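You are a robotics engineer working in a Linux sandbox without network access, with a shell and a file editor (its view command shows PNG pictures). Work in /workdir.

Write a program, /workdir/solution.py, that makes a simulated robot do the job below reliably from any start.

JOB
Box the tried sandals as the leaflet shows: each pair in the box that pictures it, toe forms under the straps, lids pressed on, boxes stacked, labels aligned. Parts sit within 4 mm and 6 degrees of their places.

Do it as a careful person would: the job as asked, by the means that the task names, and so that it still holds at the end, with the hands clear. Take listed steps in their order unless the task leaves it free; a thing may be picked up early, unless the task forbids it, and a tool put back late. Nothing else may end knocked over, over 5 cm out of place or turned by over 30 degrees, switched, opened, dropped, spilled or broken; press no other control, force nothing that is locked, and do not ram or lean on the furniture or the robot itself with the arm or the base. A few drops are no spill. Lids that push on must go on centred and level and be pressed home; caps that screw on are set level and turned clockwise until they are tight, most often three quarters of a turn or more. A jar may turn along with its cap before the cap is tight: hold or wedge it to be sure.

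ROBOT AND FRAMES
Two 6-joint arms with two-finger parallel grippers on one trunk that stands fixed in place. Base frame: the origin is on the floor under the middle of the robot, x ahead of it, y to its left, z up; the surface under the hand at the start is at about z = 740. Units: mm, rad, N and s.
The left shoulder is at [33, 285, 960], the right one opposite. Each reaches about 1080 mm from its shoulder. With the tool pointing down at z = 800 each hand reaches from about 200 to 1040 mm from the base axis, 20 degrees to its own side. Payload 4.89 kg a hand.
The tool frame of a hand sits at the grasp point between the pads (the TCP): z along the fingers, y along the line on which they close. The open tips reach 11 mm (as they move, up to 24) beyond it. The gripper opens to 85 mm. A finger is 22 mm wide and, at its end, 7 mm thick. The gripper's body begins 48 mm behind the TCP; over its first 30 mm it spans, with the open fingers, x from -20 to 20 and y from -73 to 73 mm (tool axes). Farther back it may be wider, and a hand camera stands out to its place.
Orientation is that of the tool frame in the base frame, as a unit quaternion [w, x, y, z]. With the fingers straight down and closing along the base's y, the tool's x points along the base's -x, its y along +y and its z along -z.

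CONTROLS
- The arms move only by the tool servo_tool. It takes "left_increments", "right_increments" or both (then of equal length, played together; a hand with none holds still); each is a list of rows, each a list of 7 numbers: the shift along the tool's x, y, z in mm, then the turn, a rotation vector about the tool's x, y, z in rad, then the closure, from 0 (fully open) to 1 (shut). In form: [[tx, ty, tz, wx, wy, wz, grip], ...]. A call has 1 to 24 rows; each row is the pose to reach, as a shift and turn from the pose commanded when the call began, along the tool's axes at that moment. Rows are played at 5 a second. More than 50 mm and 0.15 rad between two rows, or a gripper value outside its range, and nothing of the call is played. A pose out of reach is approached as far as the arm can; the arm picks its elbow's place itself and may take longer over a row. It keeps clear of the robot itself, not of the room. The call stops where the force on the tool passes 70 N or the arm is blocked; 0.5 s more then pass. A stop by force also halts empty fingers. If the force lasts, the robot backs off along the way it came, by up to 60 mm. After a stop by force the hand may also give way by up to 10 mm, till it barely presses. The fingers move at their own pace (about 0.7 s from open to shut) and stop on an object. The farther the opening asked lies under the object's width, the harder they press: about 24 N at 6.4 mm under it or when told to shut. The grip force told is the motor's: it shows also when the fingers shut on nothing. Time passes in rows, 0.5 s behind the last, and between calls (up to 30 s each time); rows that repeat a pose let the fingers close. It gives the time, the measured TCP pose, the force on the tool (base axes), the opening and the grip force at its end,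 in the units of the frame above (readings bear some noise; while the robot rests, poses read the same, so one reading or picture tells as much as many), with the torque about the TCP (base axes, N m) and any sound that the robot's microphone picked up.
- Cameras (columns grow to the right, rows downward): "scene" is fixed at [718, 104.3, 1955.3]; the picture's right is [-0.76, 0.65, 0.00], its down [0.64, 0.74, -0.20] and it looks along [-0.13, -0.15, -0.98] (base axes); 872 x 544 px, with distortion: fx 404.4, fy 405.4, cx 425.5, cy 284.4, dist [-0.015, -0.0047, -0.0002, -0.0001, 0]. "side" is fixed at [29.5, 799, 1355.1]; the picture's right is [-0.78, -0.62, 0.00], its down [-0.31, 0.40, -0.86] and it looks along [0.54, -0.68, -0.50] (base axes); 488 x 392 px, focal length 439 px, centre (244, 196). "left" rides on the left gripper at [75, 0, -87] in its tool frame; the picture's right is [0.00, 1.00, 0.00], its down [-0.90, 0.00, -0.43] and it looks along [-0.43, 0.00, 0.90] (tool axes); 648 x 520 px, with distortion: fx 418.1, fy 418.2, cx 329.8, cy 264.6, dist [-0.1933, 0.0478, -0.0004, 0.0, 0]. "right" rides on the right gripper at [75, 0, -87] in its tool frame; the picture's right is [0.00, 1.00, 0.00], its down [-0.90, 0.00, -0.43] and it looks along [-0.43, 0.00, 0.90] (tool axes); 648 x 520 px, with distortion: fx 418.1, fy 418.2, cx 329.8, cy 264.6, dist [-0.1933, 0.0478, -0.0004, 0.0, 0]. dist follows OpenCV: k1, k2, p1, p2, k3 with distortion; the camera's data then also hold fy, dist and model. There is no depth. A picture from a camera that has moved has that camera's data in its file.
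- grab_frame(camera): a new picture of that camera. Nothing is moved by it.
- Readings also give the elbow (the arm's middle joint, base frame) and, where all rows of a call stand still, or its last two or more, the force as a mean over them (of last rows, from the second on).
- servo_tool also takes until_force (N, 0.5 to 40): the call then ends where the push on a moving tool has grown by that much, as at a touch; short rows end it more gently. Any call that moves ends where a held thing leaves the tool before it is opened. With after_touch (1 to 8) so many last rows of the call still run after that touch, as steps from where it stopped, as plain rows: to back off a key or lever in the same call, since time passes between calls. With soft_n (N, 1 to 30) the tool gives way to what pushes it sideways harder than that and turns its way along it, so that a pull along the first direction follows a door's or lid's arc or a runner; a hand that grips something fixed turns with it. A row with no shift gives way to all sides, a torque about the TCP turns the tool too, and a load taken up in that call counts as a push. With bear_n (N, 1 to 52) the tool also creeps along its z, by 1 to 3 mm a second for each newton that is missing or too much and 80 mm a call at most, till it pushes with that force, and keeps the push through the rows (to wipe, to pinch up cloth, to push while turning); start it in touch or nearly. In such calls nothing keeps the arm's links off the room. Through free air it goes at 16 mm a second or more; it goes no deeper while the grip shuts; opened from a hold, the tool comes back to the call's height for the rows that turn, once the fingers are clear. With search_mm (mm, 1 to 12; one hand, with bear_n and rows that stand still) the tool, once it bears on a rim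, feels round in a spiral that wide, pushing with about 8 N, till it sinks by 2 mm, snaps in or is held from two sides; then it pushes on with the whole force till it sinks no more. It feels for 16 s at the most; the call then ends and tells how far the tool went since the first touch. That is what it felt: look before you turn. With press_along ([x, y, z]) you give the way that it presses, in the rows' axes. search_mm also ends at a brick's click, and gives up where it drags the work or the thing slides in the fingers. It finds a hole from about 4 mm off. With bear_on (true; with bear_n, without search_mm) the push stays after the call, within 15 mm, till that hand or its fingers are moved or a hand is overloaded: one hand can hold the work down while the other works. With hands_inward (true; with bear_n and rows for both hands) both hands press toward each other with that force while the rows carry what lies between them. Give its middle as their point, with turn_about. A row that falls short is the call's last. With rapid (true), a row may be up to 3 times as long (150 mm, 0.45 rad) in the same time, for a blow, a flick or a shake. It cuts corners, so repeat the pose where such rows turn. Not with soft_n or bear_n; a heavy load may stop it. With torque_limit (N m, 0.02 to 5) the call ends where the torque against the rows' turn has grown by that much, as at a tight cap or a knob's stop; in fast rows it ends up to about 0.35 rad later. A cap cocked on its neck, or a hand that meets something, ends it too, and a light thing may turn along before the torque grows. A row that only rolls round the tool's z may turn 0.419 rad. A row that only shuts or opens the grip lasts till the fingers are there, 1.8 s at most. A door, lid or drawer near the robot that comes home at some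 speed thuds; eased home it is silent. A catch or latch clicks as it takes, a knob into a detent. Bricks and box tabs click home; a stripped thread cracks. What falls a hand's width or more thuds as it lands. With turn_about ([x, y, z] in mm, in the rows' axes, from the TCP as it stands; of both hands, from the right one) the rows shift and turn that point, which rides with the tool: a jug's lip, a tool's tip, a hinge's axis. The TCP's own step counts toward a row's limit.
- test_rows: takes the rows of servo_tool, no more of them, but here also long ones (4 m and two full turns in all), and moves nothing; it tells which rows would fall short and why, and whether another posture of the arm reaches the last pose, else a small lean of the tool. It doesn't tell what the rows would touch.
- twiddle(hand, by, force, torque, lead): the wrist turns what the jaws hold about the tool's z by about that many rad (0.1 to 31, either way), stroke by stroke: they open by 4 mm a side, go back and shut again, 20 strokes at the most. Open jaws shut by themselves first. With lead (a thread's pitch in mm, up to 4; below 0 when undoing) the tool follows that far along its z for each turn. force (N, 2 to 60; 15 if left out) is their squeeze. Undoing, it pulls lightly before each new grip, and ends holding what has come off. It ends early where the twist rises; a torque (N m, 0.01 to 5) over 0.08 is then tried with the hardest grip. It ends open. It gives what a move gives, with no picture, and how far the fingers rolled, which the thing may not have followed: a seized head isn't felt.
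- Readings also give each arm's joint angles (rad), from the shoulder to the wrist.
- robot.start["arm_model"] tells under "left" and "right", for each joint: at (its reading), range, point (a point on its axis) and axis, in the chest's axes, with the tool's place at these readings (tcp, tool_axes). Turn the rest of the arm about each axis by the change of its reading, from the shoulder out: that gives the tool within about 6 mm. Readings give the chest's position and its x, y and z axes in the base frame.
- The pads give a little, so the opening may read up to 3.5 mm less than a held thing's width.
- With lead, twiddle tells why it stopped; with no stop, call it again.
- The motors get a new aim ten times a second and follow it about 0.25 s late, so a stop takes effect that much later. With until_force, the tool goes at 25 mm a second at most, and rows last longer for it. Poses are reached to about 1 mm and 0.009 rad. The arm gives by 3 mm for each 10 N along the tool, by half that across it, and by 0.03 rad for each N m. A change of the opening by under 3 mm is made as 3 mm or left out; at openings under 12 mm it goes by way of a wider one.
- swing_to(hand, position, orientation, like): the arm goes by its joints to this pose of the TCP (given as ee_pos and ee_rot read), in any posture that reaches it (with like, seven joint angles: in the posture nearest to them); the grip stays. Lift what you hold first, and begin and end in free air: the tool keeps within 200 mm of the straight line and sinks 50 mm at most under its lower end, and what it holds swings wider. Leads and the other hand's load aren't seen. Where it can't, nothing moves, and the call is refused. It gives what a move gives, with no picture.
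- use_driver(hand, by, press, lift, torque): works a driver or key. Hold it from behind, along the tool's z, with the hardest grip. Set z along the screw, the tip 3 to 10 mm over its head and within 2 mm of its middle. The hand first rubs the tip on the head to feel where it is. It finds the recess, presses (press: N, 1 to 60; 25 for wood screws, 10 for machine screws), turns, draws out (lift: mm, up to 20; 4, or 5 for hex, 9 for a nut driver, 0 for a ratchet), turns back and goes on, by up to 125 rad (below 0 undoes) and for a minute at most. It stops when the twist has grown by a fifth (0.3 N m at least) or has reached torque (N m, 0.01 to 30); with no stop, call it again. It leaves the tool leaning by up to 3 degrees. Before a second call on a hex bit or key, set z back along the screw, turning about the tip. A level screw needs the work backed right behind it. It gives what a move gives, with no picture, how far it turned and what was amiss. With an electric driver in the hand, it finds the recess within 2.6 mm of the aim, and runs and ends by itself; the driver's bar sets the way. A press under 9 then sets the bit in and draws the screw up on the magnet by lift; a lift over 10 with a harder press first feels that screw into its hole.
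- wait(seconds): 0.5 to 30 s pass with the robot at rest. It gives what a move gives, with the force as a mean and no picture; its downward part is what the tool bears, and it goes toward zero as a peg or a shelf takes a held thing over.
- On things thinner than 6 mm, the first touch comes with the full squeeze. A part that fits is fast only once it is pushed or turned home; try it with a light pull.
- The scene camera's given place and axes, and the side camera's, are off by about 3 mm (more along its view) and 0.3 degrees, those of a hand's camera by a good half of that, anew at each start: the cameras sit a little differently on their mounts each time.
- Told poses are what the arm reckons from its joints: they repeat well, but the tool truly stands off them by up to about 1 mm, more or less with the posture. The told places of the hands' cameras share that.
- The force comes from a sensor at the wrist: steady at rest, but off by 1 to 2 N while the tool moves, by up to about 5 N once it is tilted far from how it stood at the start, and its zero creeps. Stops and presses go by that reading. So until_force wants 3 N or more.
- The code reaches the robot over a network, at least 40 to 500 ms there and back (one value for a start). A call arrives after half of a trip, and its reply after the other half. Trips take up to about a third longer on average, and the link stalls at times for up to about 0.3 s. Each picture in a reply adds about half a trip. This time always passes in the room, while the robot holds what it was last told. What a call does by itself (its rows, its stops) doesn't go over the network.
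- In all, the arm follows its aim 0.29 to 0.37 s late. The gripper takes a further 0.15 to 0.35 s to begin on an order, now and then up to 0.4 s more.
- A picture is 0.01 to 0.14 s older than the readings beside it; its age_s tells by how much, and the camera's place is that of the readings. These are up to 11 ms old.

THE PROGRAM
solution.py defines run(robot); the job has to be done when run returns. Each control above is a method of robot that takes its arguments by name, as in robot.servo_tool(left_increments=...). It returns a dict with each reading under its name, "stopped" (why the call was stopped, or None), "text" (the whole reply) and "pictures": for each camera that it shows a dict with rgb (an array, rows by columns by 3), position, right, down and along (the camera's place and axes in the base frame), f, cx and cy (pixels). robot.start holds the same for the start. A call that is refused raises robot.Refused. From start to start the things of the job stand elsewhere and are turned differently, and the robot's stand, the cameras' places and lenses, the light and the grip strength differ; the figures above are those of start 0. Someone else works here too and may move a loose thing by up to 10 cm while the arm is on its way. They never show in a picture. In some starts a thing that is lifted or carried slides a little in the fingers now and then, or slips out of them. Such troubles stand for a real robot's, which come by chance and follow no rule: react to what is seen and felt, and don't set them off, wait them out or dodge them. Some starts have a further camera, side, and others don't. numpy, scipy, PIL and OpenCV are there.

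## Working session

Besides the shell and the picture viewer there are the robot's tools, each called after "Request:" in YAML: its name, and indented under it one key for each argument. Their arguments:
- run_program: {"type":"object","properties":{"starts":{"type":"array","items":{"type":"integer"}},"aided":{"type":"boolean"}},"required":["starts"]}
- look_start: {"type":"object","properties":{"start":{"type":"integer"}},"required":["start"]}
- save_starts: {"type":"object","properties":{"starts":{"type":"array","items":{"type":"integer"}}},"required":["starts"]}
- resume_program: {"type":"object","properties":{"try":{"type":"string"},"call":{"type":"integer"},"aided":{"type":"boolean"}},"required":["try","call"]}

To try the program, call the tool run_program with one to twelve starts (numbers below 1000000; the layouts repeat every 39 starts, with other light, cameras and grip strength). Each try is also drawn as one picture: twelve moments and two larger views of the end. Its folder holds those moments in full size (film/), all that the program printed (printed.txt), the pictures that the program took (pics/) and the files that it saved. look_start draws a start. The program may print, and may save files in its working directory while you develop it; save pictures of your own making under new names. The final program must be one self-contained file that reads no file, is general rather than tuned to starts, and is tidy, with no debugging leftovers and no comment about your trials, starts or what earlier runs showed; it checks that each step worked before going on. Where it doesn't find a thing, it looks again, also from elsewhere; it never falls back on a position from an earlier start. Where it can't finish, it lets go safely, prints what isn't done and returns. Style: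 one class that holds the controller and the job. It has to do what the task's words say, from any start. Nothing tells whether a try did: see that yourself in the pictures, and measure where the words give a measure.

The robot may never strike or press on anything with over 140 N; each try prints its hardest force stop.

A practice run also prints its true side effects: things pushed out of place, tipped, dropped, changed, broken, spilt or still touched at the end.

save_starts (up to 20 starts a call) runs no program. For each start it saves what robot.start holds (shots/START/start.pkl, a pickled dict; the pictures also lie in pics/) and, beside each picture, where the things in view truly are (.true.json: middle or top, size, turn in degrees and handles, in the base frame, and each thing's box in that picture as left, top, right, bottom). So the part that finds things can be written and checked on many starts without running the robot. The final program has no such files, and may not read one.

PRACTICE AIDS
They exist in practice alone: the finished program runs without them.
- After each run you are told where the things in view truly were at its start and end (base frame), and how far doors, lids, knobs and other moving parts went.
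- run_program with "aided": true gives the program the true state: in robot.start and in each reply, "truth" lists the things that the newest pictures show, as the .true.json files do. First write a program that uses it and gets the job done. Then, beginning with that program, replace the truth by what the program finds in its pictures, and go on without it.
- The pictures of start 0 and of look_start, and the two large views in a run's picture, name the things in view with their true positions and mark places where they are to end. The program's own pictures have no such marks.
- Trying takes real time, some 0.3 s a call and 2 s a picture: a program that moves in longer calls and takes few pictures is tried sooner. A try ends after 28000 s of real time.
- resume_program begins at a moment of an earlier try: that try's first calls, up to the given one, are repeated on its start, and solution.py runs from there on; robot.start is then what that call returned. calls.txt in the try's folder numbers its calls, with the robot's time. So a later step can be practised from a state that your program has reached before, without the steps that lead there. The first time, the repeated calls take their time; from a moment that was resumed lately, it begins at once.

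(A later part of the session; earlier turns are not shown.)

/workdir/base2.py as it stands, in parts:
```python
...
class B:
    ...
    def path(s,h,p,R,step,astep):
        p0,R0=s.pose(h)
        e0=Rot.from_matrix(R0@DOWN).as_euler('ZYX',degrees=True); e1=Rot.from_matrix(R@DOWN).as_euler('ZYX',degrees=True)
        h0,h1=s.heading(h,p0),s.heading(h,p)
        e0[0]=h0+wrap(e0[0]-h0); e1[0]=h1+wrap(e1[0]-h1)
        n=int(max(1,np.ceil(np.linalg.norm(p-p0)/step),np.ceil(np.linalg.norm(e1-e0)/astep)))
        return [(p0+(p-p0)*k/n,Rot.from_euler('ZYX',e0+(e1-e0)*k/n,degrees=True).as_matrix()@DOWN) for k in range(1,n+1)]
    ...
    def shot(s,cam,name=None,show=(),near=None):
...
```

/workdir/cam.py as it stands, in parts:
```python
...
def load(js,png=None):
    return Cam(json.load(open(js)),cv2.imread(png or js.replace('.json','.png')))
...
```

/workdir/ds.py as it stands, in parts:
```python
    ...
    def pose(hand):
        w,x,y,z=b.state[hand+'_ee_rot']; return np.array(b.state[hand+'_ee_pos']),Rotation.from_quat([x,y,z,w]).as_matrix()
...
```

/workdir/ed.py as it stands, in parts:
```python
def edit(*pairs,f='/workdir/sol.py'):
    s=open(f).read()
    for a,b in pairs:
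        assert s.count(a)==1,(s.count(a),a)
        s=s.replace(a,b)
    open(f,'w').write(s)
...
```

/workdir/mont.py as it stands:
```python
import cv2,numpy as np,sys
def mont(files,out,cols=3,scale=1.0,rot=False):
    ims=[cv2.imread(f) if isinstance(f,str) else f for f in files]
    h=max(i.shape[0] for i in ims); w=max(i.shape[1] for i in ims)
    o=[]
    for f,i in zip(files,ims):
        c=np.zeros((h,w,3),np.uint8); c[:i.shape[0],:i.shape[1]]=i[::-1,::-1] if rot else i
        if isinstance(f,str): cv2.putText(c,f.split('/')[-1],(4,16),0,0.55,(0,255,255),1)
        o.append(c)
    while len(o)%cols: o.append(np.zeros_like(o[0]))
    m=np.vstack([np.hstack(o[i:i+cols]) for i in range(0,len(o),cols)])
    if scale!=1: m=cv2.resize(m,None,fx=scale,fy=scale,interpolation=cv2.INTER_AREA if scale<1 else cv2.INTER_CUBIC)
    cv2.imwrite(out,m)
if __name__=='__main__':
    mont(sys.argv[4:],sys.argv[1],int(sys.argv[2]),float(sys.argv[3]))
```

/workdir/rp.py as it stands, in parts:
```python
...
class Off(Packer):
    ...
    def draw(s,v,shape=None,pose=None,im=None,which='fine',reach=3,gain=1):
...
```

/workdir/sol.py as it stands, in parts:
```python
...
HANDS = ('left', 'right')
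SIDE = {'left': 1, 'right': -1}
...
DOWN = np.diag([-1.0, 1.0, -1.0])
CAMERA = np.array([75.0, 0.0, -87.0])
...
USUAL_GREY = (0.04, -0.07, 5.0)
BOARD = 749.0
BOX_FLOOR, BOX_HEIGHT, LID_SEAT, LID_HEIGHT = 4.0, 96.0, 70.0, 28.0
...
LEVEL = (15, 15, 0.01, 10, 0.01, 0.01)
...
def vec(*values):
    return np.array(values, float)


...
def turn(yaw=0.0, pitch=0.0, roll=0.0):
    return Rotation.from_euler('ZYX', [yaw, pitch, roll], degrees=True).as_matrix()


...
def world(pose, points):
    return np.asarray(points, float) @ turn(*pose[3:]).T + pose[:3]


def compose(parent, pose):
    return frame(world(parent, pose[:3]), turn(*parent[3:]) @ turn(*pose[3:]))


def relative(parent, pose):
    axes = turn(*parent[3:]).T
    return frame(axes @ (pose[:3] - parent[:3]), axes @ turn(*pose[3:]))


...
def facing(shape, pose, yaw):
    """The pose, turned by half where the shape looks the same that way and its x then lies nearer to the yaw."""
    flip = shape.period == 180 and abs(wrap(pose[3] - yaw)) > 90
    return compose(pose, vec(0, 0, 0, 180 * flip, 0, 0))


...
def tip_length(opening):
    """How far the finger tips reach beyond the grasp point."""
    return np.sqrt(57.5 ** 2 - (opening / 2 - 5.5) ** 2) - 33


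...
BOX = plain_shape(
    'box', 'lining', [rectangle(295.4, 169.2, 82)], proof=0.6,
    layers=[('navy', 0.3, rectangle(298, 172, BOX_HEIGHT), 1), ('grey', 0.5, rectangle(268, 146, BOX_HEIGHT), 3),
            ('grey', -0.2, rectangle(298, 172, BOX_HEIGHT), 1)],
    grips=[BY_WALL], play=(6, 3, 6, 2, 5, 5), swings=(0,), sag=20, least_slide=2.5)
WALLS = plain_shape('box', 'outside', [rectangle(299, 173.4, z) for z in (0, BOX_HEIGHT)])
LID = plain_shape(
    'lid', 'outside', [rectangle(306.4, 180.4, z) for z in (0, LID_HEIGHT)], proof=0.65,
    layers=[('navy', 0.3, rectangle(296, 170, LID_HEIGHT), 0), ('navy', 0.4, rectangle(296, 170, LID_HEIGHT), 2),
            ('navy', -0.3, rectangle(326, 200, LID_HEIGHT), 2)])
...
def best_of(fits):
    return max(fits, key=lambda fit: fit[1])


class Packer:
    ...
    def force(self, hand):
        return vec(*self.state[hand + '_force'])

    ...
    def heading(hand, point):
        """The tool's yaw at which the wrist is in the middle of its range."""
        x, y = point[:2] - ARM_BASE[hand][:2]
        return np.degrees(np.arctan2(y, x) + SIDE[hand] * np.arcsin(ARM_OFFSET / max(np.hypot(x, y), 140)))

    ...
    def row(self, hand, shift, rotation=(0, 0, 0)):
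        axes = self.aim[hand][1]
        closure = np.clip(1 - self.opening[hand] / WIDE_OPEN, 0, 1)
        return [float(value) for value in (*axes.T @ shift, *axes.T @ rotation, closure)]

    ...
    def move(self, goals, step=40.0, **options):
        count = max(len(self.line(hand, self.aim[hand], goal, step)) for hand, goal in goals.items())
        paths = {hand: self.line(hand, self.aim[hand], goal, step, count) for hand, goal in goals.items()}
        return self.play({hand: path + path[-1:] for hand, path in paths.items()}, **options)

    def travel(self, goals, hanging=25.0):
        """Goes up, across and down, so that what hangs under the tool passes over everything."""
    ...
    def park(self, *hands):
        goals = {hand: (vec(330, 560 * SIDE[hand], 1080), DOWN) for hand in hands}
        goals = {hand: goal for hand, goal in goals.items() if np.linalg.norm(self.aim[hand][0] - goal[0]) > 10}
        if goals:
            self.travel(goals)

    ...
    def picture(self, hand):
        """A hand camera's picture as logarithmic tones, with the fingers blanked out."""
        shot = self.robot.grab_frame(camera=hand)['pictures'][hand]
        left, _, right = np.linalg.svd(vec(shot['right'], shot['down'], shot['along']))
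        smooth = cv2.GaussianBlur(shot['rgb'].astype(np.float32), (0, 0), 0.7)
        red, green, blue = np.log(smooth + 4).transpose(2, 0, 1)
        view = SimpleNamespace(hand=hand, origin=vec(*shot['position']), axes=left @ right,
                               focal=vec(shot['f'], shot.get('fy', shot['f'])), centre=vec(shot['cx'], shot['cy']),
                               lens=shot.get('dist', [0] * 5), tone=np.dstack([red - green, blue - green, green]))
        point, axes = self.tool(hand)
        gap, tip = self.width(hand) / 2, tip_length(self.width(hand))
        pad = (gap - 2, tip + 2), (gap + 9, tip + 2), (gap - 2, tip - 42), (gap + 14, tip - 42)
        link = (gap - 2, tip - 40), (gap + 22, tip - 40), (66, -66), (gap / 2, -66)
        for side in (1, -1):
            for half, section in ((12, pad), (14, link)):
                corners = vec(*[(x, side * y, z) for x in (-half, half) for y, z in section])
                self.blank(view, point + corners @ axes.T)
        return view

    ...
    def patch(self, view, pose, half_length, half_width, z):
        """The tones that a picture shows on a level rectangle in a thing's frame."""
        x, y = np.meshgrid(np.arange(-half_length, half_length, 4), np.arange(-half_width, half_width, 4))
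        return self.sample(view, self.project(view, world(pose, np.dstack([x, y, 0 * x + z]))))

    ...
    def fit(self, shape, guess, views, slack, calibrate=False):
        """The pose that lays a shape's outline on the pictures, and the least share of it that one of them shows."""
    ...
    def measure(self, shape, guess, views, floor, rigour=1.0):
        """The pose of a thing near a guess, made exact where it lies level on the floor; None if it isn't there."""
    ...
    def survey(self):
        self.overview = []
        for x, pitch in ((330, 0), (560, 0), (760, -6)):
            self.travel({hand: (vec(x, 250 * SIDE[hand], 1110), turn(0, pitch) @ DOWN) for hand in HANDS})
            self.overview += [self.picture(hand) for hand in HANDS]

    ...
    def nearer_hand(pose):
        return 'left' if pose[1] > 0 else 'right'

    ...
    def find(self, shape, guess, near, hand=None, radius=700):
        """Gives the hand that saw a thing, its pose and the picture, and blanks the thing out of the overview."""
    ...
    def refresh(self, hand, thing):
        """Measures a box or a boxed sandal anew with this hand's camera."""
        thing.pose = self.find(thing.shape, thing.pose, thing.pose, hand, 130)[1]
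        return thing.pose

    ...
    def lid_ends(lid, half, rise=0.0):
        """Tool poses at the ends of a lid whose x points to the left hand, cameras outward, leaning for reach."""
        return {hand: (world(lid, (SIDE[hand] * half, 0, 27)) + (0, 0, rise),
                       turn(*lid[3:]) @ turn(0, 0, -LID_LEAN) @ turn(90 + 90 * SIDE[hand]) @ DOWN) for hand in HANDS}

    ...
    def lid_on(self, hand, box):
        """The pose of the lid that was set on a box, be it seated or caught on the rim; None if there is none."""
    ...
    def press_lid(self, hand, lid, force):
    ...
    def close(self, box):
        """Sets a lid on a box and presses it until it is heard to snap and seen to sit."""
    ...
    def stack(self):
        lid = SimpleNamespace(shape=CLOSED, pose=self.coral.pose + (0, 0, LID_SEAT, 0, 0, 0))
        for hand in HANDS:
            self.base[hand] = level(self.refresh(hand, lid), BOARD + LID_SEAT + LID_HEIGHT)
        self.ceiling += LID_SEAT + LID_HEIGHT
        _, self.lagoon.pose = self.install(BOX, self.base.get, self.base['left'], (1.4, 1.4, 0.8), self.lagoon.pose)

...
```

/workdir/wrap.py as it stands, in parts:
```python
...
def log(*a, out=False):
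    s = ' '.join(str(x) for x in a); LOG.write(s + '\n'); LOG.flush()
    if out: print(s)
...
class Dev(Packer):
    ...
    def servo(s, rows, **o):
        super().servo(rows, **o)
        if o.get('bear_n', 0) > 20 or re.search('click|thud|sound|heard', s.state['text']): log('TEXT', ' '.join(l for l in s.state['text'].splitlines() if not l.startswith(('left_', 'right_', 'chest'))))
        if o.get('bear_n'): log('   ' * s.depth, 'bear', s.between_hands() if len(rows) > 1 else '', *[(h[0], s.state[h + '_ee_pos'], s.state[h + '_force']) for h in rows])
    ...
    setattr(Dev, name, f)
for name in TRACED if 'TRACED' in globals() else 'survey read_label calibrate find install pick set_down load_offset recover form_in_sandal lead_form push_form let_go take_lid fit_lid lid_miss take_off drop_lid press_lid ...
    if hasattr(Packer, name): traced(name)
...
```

```bash
cd /workdir && cat > rq.py <<'E'
import json,glob,cv2,numpy as np
from rp import *
CAX=np.array([[0,1,0],[-0.9022,0,-0.4314],[-0.4314,0,0.9022]])
class Pic(Off):
    def __init__(s,run):
        Off.__init__(s,run); s.mount={h:np.zeros(6) for h in HANDS}; s.white={h:vec(*USUAL_GREY) for h in HANDS}
    def pic(s,n,w=85.3):
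        f=glob.glob(f'{s.run}/pics/{n:03d}_*.json')[0]; h='left' if 'left' in f else 'right'; d=json.load(open(f))
        A=vec(d['right'],d['down'],d['along']); T=A.T@CAX; u,_,v=np.linalg.svd(T); T=u@v
        q=Rotation.from_matrix(T).as_quat(); s.state={h+'_ee_rot':[q[3],*q[:3]],h+'_ee_pos':vec(*d['position'])-T@CAMERA,h+'_width':w}
        s.shot=dict(d,rgb=cv2.imread(f[:-4]+'png')[:,:,::-1].copy()); v=s.picture(h); v.rgb=s.shot['rgb']; v.n=n; v.truth=None; return v
    def calib(s,ns,guess):
        vs=[s.pic(n) for n in ns]; p=guess
        for k in range(len(vs)): p=s.fit(BOX,p,vs[:k+1],LEVEL)[0]
        s.white[vs[0].hand]+=np.nanmedian(s.patch(vs[0],p,100,50,BOX_FLOOR),(0,1))
        return s.fit(BOX,p,vs,LEVEL,calibrate=True)
E
cat > tmp/t78.py <<'E'
import sys; sys.path.insert(0,'.')
from rq import *
o=Pic('073_start78')
p,q=o.calib((30,33,35,38),vec(490,103,749,0,0,0)); print(p,q,o.mount)
print(o.calib((42,44,47,50),p))
ims=[]
for nb,nl in ((219,251),(284,321),(352,385),(416,449),(480,518),(548,581)):
    v=o.pic(nb); b=o.measure(BOX,p,[v],749); p=b
    l=o.measure(BOX,vec(511,-80,749,0,0,0),[v],749)
    v=o.pic(nl,68); seat=facing(LID,b+(0,0,LID_SEAT,0,0,0),180)
    seated,sp=o.fit(LID,seat,[v],(4,4,1.5,2,.3,.3))
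    per=[o.fit(LID,compose(seat,vec(0,0,r,0,pi,ro)),[v],(2,2,5,2,3,3)) for r,pi,ro in ((26,0,0),(13,5,0),(13,-5,0),(13,0,8),(13,0,-8))]
    print('box',b,'lagoon',l,'\n seated',seated,round(sp,2),'caught',best_of(per))
    if len(ims)<4: ims+=[o.draw(v,LID,seated,gain=1.6),o.draw(v,LID,best_of(per)[0],gain=1.6)]
mont(ims,'tmp/m.png',2,1.2)
E
python tmp/t78.py
```

```text
[490.  102.9 749.    0.3  -0.   -0. ] 0.966789667896679 {'left': array([ 0.4, -1.3,  1.5, -0. , -0.1, -0. ]), 'right': array([0., 0., 0., 0., 0., 0.])}
(array([491.5, 102.7, 749. ,  -0.2,  -0. ,  -0. ]), np.float64(0.9592592592592593))
box [490.2 103.  749.    0.3  -0.    0. ] lagoon [510.9 -80.9 749.    0.6  -0.1   2.3] 
 seated [ 486.3  101.7  825.2 -179.6    0.1    0.2] 0.63 caught (array([ 486. ,  101.6,  826.5, -179.5,   -0.2,    0.3]), np.float64(0.7375415282392026))
box [486.8 101.9 749.    0.6  -0.    0. ] lagoon [510.8 -80.9 749.6   0.9  -0.3   2.4] 
 seated [ 483.5  101.2  825.6 -179.4    0.1    0.2] 0.74 caught (array([ 483.3,  101.1,  826.4, -179.4,   -0.1,    0.2]), np.float64(0.7443365695792881))
box [484.1 101.1 749.    0.8  -0.    0. ] lagoon [512.8 -86.6 749.    0.6  -0.    0. ] 
 seated [ 480.2  101.   825.3 -179.3    0.2    0.3] 0.74 caught (array([ 479.9,  101. ,  825.7, -179.3,    0.4,    0.5]), np.float64(0.745928338762215))
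box [480.5 100.9 749.    0.8   0.   -0. ] lagoon [512.6 -87.  749.    0.5  -0.    0. ] 
 seated [ 477.4  100.1  824.1 -179.2    0.2    0.2] 0.74 caught (array([ 477.9,   99.9,  823.7, -179.2,    0.5,    1.2]), np.float64(0.7222222222222222))
box [478.5 100.4 749.    1.   -0.   -0. ] lagoon [512.  -82.6 747.7   0.4   0.2   2. ] 
 seated [ 476.1   99.6  823.6 -179.1    0.3    0.2] 0.74 caught (array([ 475.7,   99.6,  824.3, -179.1,    0.3,    0.1]), np.float64(0.742671009771987))
box [476.2  99.4 749.    1.   -0.    0. ] lagoon [512.6 -86.2 749.    0.6  -0.    0. ] 
 seated [ 473.7   98.4  822.6 -178.9    0.2    0.2] 0.72 caught (array([ 473.9,   98.4,  821.6, -179. ,    0.9,    0.7]), np.float64(0.7598684210526315))
```

View /workdir/tmp/m.png

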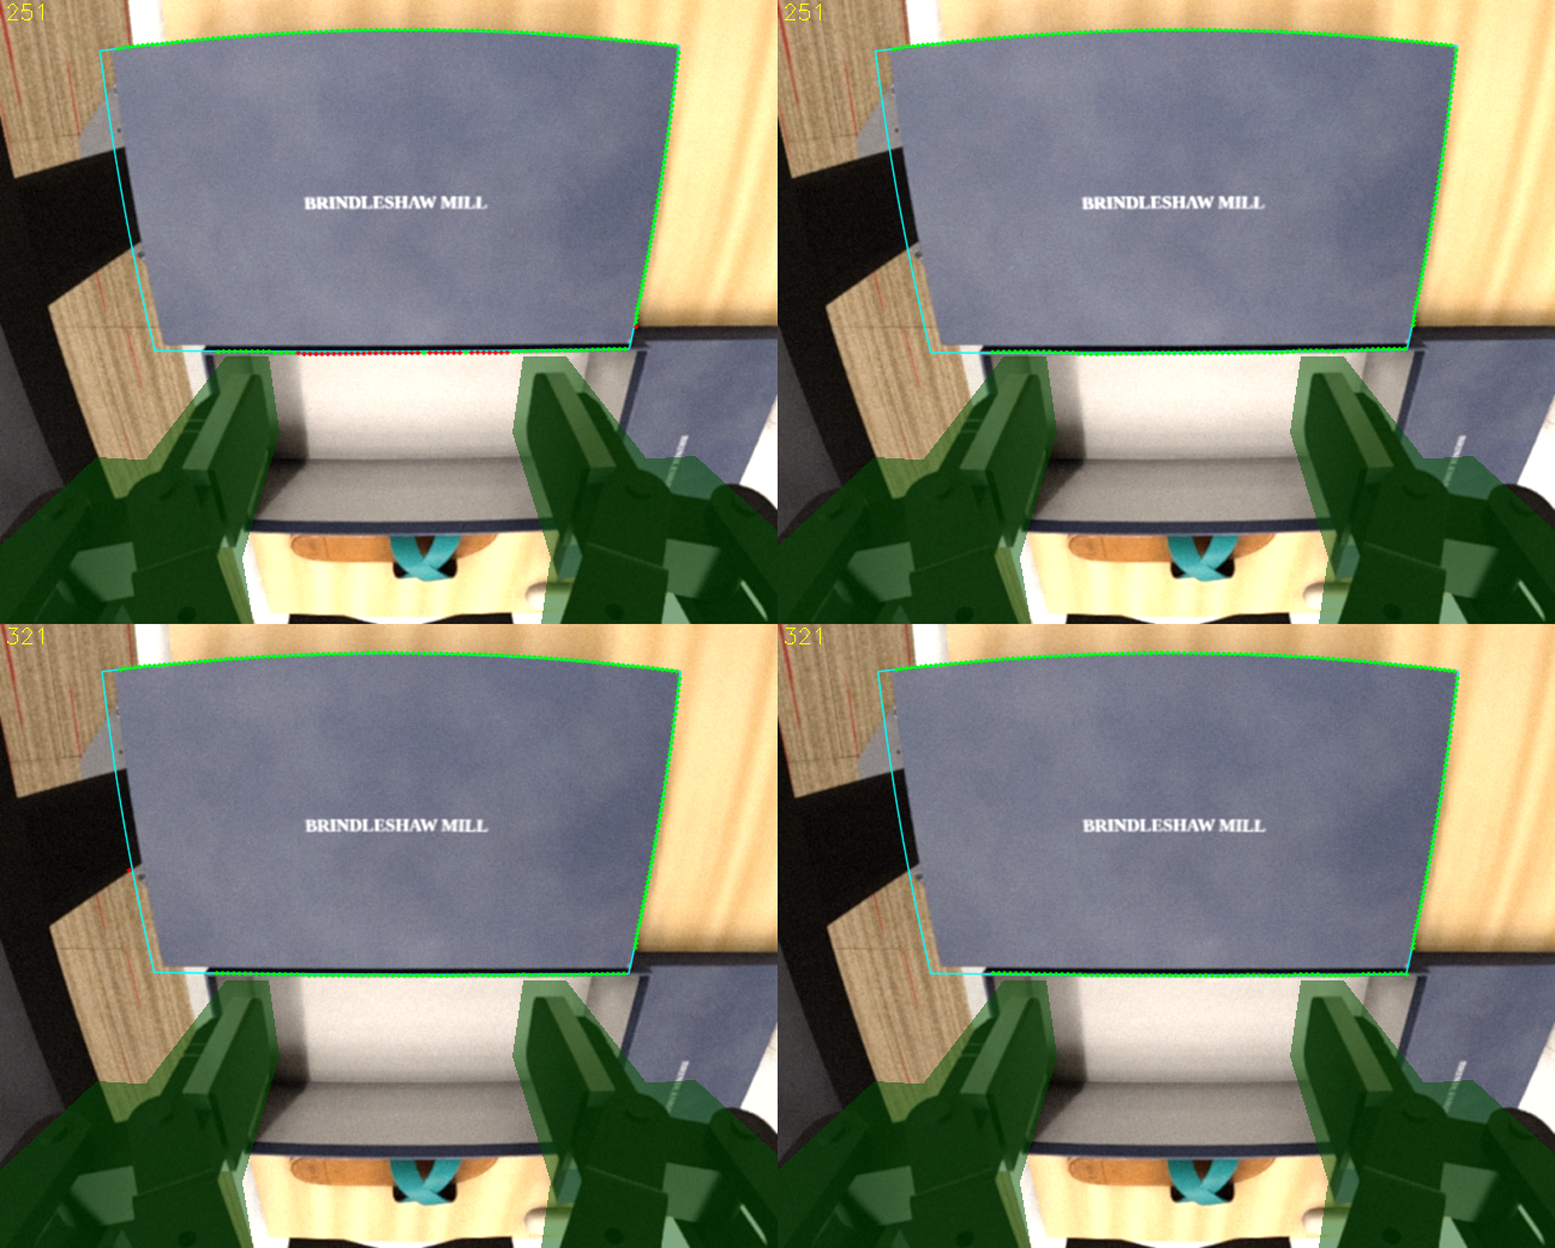

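```bash
cd /workdir && cat moved.py; ls runs | awk -F_ '{print $1}' | uniq -c | tail -22 | tr '\n' ' '; timeout 500 python moved.py 2>&1 | tail -40
```

```text
import sys, glob, pickle, numpy as np, os
for run in sys.argv[1:]:
    known = []; out = []
    for f in sorted(glob.glob(f'{run}/v*.pkl')):
        d = pickle.load(open(f, 'rb')); T = d['truth'] or []
        n = int(f[-7:-4])
        for t in T:
            c = np.array(t['centre'], float)
            if not any(k in t['name'] for k in ('sandal', 'form', 'lid', 'cube')): continue
            same = [k for k in known if k['name'] == t['name']]
            near = min(same, key=lambda k: np.linalg.norm(k['c'] - c)) if same else None
            if near is not None and np.linalg.norm(near['c'] - c) < 12: near['c'] = c; near['n'] = n; continue
            if n > 6 and near is not None and np.linalg.norm(near['c'] - c) < 115 and abs(near['c'][2] - c[2]) < 3 and near['first'] <= 6 and 'cube' not in t['name']:
                out.append(f"v{n} {t['name'][:16]} {near['c'][:2]}->{c[:2]} dyaw {t['yaw'] - near['yaw']:.0f}")
            known.append(dict(name=t['name'], c=c, n=n, first=n, yaw=t['yaw']))
    print(os.path.basename(run), '; '.join(out))
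      1 052       1 053       1 054       1 055       6 056       1 057       1 058       1 059       1 060       1 061       1 062       6 063      12 064      12 065       1 066       1 067       8 068       1 069       1 070       7 071       1 072       4 073 
```

```bash
cd /workdir && timeout 550 python moved.py $(ls -d runs/0[3-7]*_start* | grep -v 073) 2>&1 | awk 'NF>1' | cut -c1-260; ls -d runs/0[3-7]*_start* | wc -l
```

```text
032_start33 v42 navy box lid [713. 172.]->[714. 150.] dyaw 0
034_start33 v58 toe form [797. 402.]->[755. 355.] dyaw -32; v75 lagoon sandal bo [ 440. -113.]->[462. -92.] dyaw 0
034_start7 v83 teal cross-strap [ 537. -280.]->[ 498. -359.] dyaw -2
037_start22 v94 teal cross-strap [ 388. -181.]->[ 400. -210.] dyaw -2
037_start4 v50 toe form [891. 481.]->[855. 493.] dyaw 2
042_start17 v93 teal cross-strap [ 537. -180.]->[ 469. -222.] dyaw 2
042_start32 v30 coral slide sand [387. 370.]->[390. 340.] dyaw -1; v44 toe form [581. 524.]->[531. 468.] dyaw 25
048_start14 v96 teal cross-strap [ 488. -330.]->[ 557. -340.] dyaw -10
056_start25 v30 coral slide sand [387. 171.]->[426. 219.] dyaw 0
056_start38 v40 toe form [765. 458.]->[751. 442.] dyaw 4
061_start5 v11 toe form [431.  46.]->[500.  46.] dyaw -179
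062_start5 v26 toe form [431.  32.]->[501.  46.] dyaw -179
063_start14 v40 toe form [637. 324.]->[588. 266.] dyaw 19; v91 teal cross-strap [ 488. -330.]->[ 497. -359.] dyaw -26; v114 toe form [ 802. -492.]->[ 805. -478.] dyaw -37
063_start5 v90 teal cross-strap [ 488. -379.]->[ 506. -403.] dyaw 2
064_start42 v30 coral slide sand [437. 320.]->[387. 329.] dyaw -1
064_start52 v38 toe form [610. 435.]->[581. 426.] dyaw 1
064_start55 v93 teal cross-strap [ 486. -330.]->[ 542. -318.] dyaw -16
065_start52 v50 toe form [753. 447.]->[718. 403.] dyaw 335
065_start57 v22 coral slide sand [ 413. -390.]->[ 465. -373.] dyaw 0
065_start58 v76 teal cross-strap [ 387. -330.]->[ 338. -406.] dyaw -1
065_start61 v23 coral slide sand [ 363. -290.]->[ 404. -267.] dyaw 1
065_start65 v48 toe form [740. 484.]->[712. 472.] dyaw -2
071_start31 v91 teal cross-strap [ 487. -331.]->[ 498. -350.] dyaw 1
071_start36 v91 teal cross-strap [ 436. -281.]->[ 431. -230.] dyaw -49
071_start37 v22 coral slide sand [ 463. -440.]->[ 513. -429.] dyaw 0
112
```

```bash
cd /workdir && cat ed.py | head -20; cat exp16.py; cat > tmp/e.py <<'E'
import sys; sys.path.insert(0,'.')
from ed import edit
edit(('''    def press_lid(self, hand, lid, force):
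        self.opening[hand] = 0
        top = world(lid, (0, 0, LID_HEIGHT + tip_length(0)))
        axes = turn(self.heading(hand, top)) @ DOWN
        self.travel({hand: (top + (0, 0, 12), axes)})
        self.move({hand: (top - (0, 0, 4), axes)}, step=3, until_force=4)
        self.servo({hand: [self.row(hand, (0, 0, 0))] * 10}, bear_n=force)
        self.servo({hand: [self.row(hand, (0, 0, rise)) for rise in range(3, 40, 3)]})

''','''    def part_boxes(self):
        """Draws the empty lagoon box away from the coral one where it leaves the lid too little room."""
        hand = self.nearer_hand(self.lagoon.pose)
        beside = relative(self.coral.pose, self.refresh(hand, self.lagoon))
        side = np.sign(beside[1])
        gap = min(side * world(beside, WALLS.fine[1])[:, 1]) - max(WALLS.fine[1][:, 1])
        if 0 < gap + 5 < 35:
            shift = turn(self.coral.pose[3])[:, 1] * side * (42 - gap)
            self.press(hand, self.lagoon.pose, BOX_FLOOR, 10, np.linspace((0, 0, 0), shift, 14))
            raise RuntimeError('the boxes stood too close together')

'''),
('''self.press_lid(hand, lid, 52 if presses else 20)''','''self.press(hand, lid, LID_HEIGHT, 52 if presses else 20, np.zeros((4, 3)))'''),
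('''            try:
                lid = self.lid_on(hand, box) if route else None
''','''            try:
                if box is self.coral:
                    self.part_boxes()
                lid = self.lid_on(hand, box) if route else None
'''),
('''    def recover(self):
''','''    def press(self, hand, pose, height, force, shifts):
        """Bears with the shut fingers on the middle of a lid, or of a box's floor, and draws it through the shifts."""
        self.park(*(other for other in HANDS if other != hand))
        self.opening[hand] = 0
        top = world(pose, (0, 0, height + tip_length(0)))
        axes = turn(facing(BOX, pose, self.heading(hand, top))[3]) @ DOWN
        self.travel({hand: (top + (0, 0, 12), axes)})
        self.move({hand: (top - (0, 0, 4), axes)}, step=3, until_force=4)
        rows = [self.row(hand, shift) for shift in shifts]
        self.servo({hand: rows[:1] * 4 + rows + rows[-1:] * 2}, bear_n=force)
        self.servo({hand: [self.row(hand, (0, 0, rise)) for rise in range(3, 40, 3)]})

    def recover(self):
'''),
('''        if self.move(self.lid_ends(lid, 173), step=5, until_force=6):
            raise RuntimeError('something is in the way to the lid')
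''','''        if self.move(self.lid_ends(lid, 173), step=5, until_force=6):
            if lying:
                self.make_way(lid, max(HANDS, key=lambda hand: self.force(hand)[2]))
            raise RuntimeError('something was in the way to the lid')
'''),
('''    def take_lid(self, lid):
        for hand in HANDS:
''','''    def make_way(self, lid, blocked):
        """Slides a lid toward a blocked hand and back, which moves what lies too near that end aside."""
        self.lid_route = []
        self.move(self.lid_ends(lid, 173, 60))
        way = np.linspace((0, 0, 0), turn(lid[3])[:, 0] * 40 * SIDE[blocked], 9)
        self.press(self.nearer_hand(lid), lid, LID_HEIGHT, 10, [*way, *way[::-1]])

    def take_lid(self, lid):
        lying = lid[2] < BOARD + 10
        for hand in HANDS:
'''),
('''            if lid[2] < BOARD + 10 and (proof''','''            if lying and (proof'''))
E
python tmp/e.py; sed -i 's/drop_lid press_lid close/drop_lid press part_boxes make_way close/' wrap.py; sed -n 186,199p runs/073_start78/calls.txt | tr '\n' ';'; python - <<'E'
import sys; sys.path.insert(0,'.')
from rq import *
o=Pic('073_start78')
p,q=o.calib((30,33,35,38),vec(490,103,749,0,0,0)); o.calib((42,44,47,50),p)
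print({h:o.mount[h].round(3).tolist() for h in HANDS},{h:o.white[h].round(3).tolist() for h in HANDS})
E
```

```text
def edit(*pairs,f='/workdir/sol.py'):
    s=open(f).read()
    for a,b in pairs:
        assert s.count(a)==1,(s.count(a),a)
        s=s.replace(a,b)
    open(f,'w').write(s)
def swap(start,end,new,f='/workdir/sol.py'):
    s=open(f).read(); assert s.count(start)==1,(s.count(start),start)
    a=s.index(start); b=s.index(end,a+len(start)); open(f,'w').write(s[:a]+new+s[b:])
MOUNT = {'left': [0.937, 0.709, -0.039, 0.067, -0.044, 0.018], 'right': [-0.759, 0.909, 0.123, 0.021, -0.032, -0.147]}
WHITE = {'left': [0.097, -0.114, 5.042], 'right': [0.114, -0.135, 4.893]}
def dev(robot):
    d = Dev(robot); d.mount = {h: vec(*MOUNT[h]) for h in HANDS}; d.white = {h: vec(*WHITE[h]) for h in HANDS}
    return d
def run(robot):
    d = dev(robot); h = 'left'
    s = SimpleNamespace(shape=variant(sandal_shape('coral', -1), proof=0.3), pose=vec(539, 107.6, 753, 178.9, 0, 0), form_place=vec(23.3, -1.5))
    f = vec(15.5, -5.9, 12.8, 0.8, 2, 0)
    for y in (-1.5, 3, -6, -1.5):
        s.form_place[1] = y
        d.lead_form(h, s, f); f = d.form_in_sandal(h, s); print(y, f, s.pose)
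    d.push_form(h, s, f, 23.3); f = d.form_in_sandal(h, s); print(f, s.pose)
186 454.7 s servo_tool;187 454.9 s grab_frame;188 455.3 s grab_frame;189 459.2 s servo_tool;190 462.0 s servo_tool;191 467.7 s servo_tool;192 473.4 s servo_tool;193 479.0 s servo_tool;194 484.7 s servo_tool;195 490.4 s servo_tool;196 496.1 s servo_tool;197 501.9 s servo_tool;198 507.5 s servo_tool;199 513.2 s servo_tool;{'left': [0.405, -1.302, 1.541, -0.047, -0.137, -0.038], 'right': [-0.573, 0.527, 0.928, -0.019, 0.035, -0.006]} {'left': [0.053, -0.056, 5.004], 'right': [0.031, -0.038, 5.025]}
```

```bash
cd /workdir && cat > tmp/e.py <<'E'
import sys; sys.path.insert(0,'.')
from ed import edit
edit(('''        """Draws the empty lagoon box away from the coral one where it leaves the lid too little room."""''','''        """Draws the empty lagoon box aside if it leaves the coral one's lid too little room; tells whether it did."""'''),
('''        if 0 < gap + 5 < 35:
            shift = turn(self.coral.pose[3])[:, 1] * side * (42 - gap)
            self.press(hand, self.lagoon.pose, BOX_FLOOR, 10, np.linspace((0, 0, 0), shift, 14))
            raise RuntimeError('the boxes stood too close together')
''','''        if not -5 < gap < 30:
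            return False
        shift = turn(self.coral.pose[3])[:, 1] * side * (42 - gap)
        self.press(hand, self.lagoon.pose, BOX_FLOOR, 10, np.linspace((0, 0, 0), shift, 14))
        self.lagoon.pose[:3] += shift
        return True
'''),
('''                if box is self.coral:
                    self.part_boxes()
''','''                if box is self.coral and self.part_boxes():
                    continue
'''))
E
python tmp/e.py; cat > exp17.py <<'E'
MOUNT = {'left': [0.405, -1.302, 1.541, -0.047, -0.137, -0.038], 'right': [-0.573, 0.527, 0.928, -0.019, 0.035, -0.006]}
WHITE = {'left': [0.053, -0.056, 5.004], 'right': [0.031, -0.038, 5.025]}
def dev(robot):
    d = Dev(robot); d.mount = {h: vec(*MOUNT[h]) for h in HANDS}; d.white = {h: vec(*WHITE[h]) for h in HANDS}
    return d
def run(robot):
    d = dev(robot)
    d.coral = SimpleNamespace(shape=BOX, pose=vec(490, 103, 749, 0, 0, 0)); d.lagoon = SimpleNamespace(shape=BOX, pose=vec(490, -113, 749, 0, 0, 0))
    d.survey()
    try:
        h, lid, v = d.find(LID, vec(762, -172, 749, 90, 0, 0), vec(762, -172, 749, 90, 0, 0)); print('other lid', lid)
        d.press(h, lid, LID_HEIGHT, 10, np.linspace((0, 0, 0), (0, 27, 0), 10))
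        h, lid, v = d.find(LID, lid, lid); print('other lid', lid)
        d.survey()
        d.close(d.coral); d.stack()
    except Exception: log(traceback.format_exc(), out=True)
E
cat sol.py wrap.py exp17.py > solution.py; sed -n 176,186p runs/073_start78/calls.txt | tr '\n' ';'
```

```text
176 422.9 s servo_tool;177 424.6 s servo_tool;178 428.7 s servo_tool;179 432.6 s servo_tool;180 432.8 s grab_frame;181 439.6 s servo_tool;182 443.5 s servo_tool;183 443.7 s grab_frame;184 448.2 s servo_tool;185 448.5 s grab_frame;186 454.7 s servo_tool;
```

Request:
resume_program:
  try: "073_start78"
  call: 181
  aided: true

```text
start 78: the program ran to its end; ended at 863 s after 154 calls; force stops 0; side effects: none; picture: runs/074_start78/film.png
truly, at the start (base frame, mm): coral slide sandal middle [417.0, -443.0, 775.0], turned 2.0 degrees; toe form middle [659.0, 382.0, 758.0], turned -27.0 degrees; coral slide sandal middle [487.0, 271.0, 775.0], turned 177.0 degrees; toe form middle [685.0, -395.0, 758.0], turned 174.0 degrees; lagoon sandal box middle [490.0, -113.0, 797.0], turned -90.0 degrees; teal cross-strap sandal middle [463.0, 380.0, 774.0], turned -177.0 degrees; toe form middle [775.0, 425.0, 758.0], turned 138.0 degrees; teal cross-strap sandal middle [487.0, -280.0, 774.0], turned 3.0 degrees; toe form middle [791.0, -453.0, 757.0], turned -70.0 degrees; navy box lid middle [762.0, 167.0, 763.0], turned -180.0 degrees; navy box lid middle [762.0, -177.0, 763.0], turned -180.0 degrees; coral sandal box middle [490.0, 103.0, 797.0], turned -90.0 degrees; returns board middle [590.0, -5.0, 744.0], turned -90.0 degrees; number nine cube middle [692.0, -534.0, 754.0], turned -89.0 degrees; number one cube middle [630.0, -534.0,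 754.0], turned -88.0 degrees; number three cube middle [754.0, -534.0, 754.0], turned -92.0 degrees
truly, at the end (base frame, mm): coral slide sandal middle [490.0, 145.0, 779.0], turned 0.0 degrees; toe form middle [685.0, -395.0, 758.0], turned 174.0 degrees; lagoon sandal box middle [492.0, 101.0, 895.0], turned -90.0 degrees; teal cross-strap sandal middle [463.0, 380.0, 774.0], turned -177.0 degrees; teal cross-strap sandal middle [487.0, -280.0, 774.0], turned 3.0 degrees; toe form middle [791.0, -454.0, 757.0], turned -71.0 degrees; navy box lid middle [764.0, 171.0, 763.0], turned -180.0 degrees; navy box lid middle [491.0, 102.0, 833.0], turned -90.0 degrees; coral sandal box middle [491.0, 102.0, 797.0], turned -90.0 degrees; returns board middle [590.0, -5.0, 744.0], turned -90.0 degrees
other lid [ 763.4 -176.9  749.    89.9    0.     0. ]
other lid [ 765.  -154.6  749.    89.9    0.    -0. ]
   EXC in take_lid c48 v22: the lid has moved
   EXC in take_lid c72 v28: something was in the way to the lid
```

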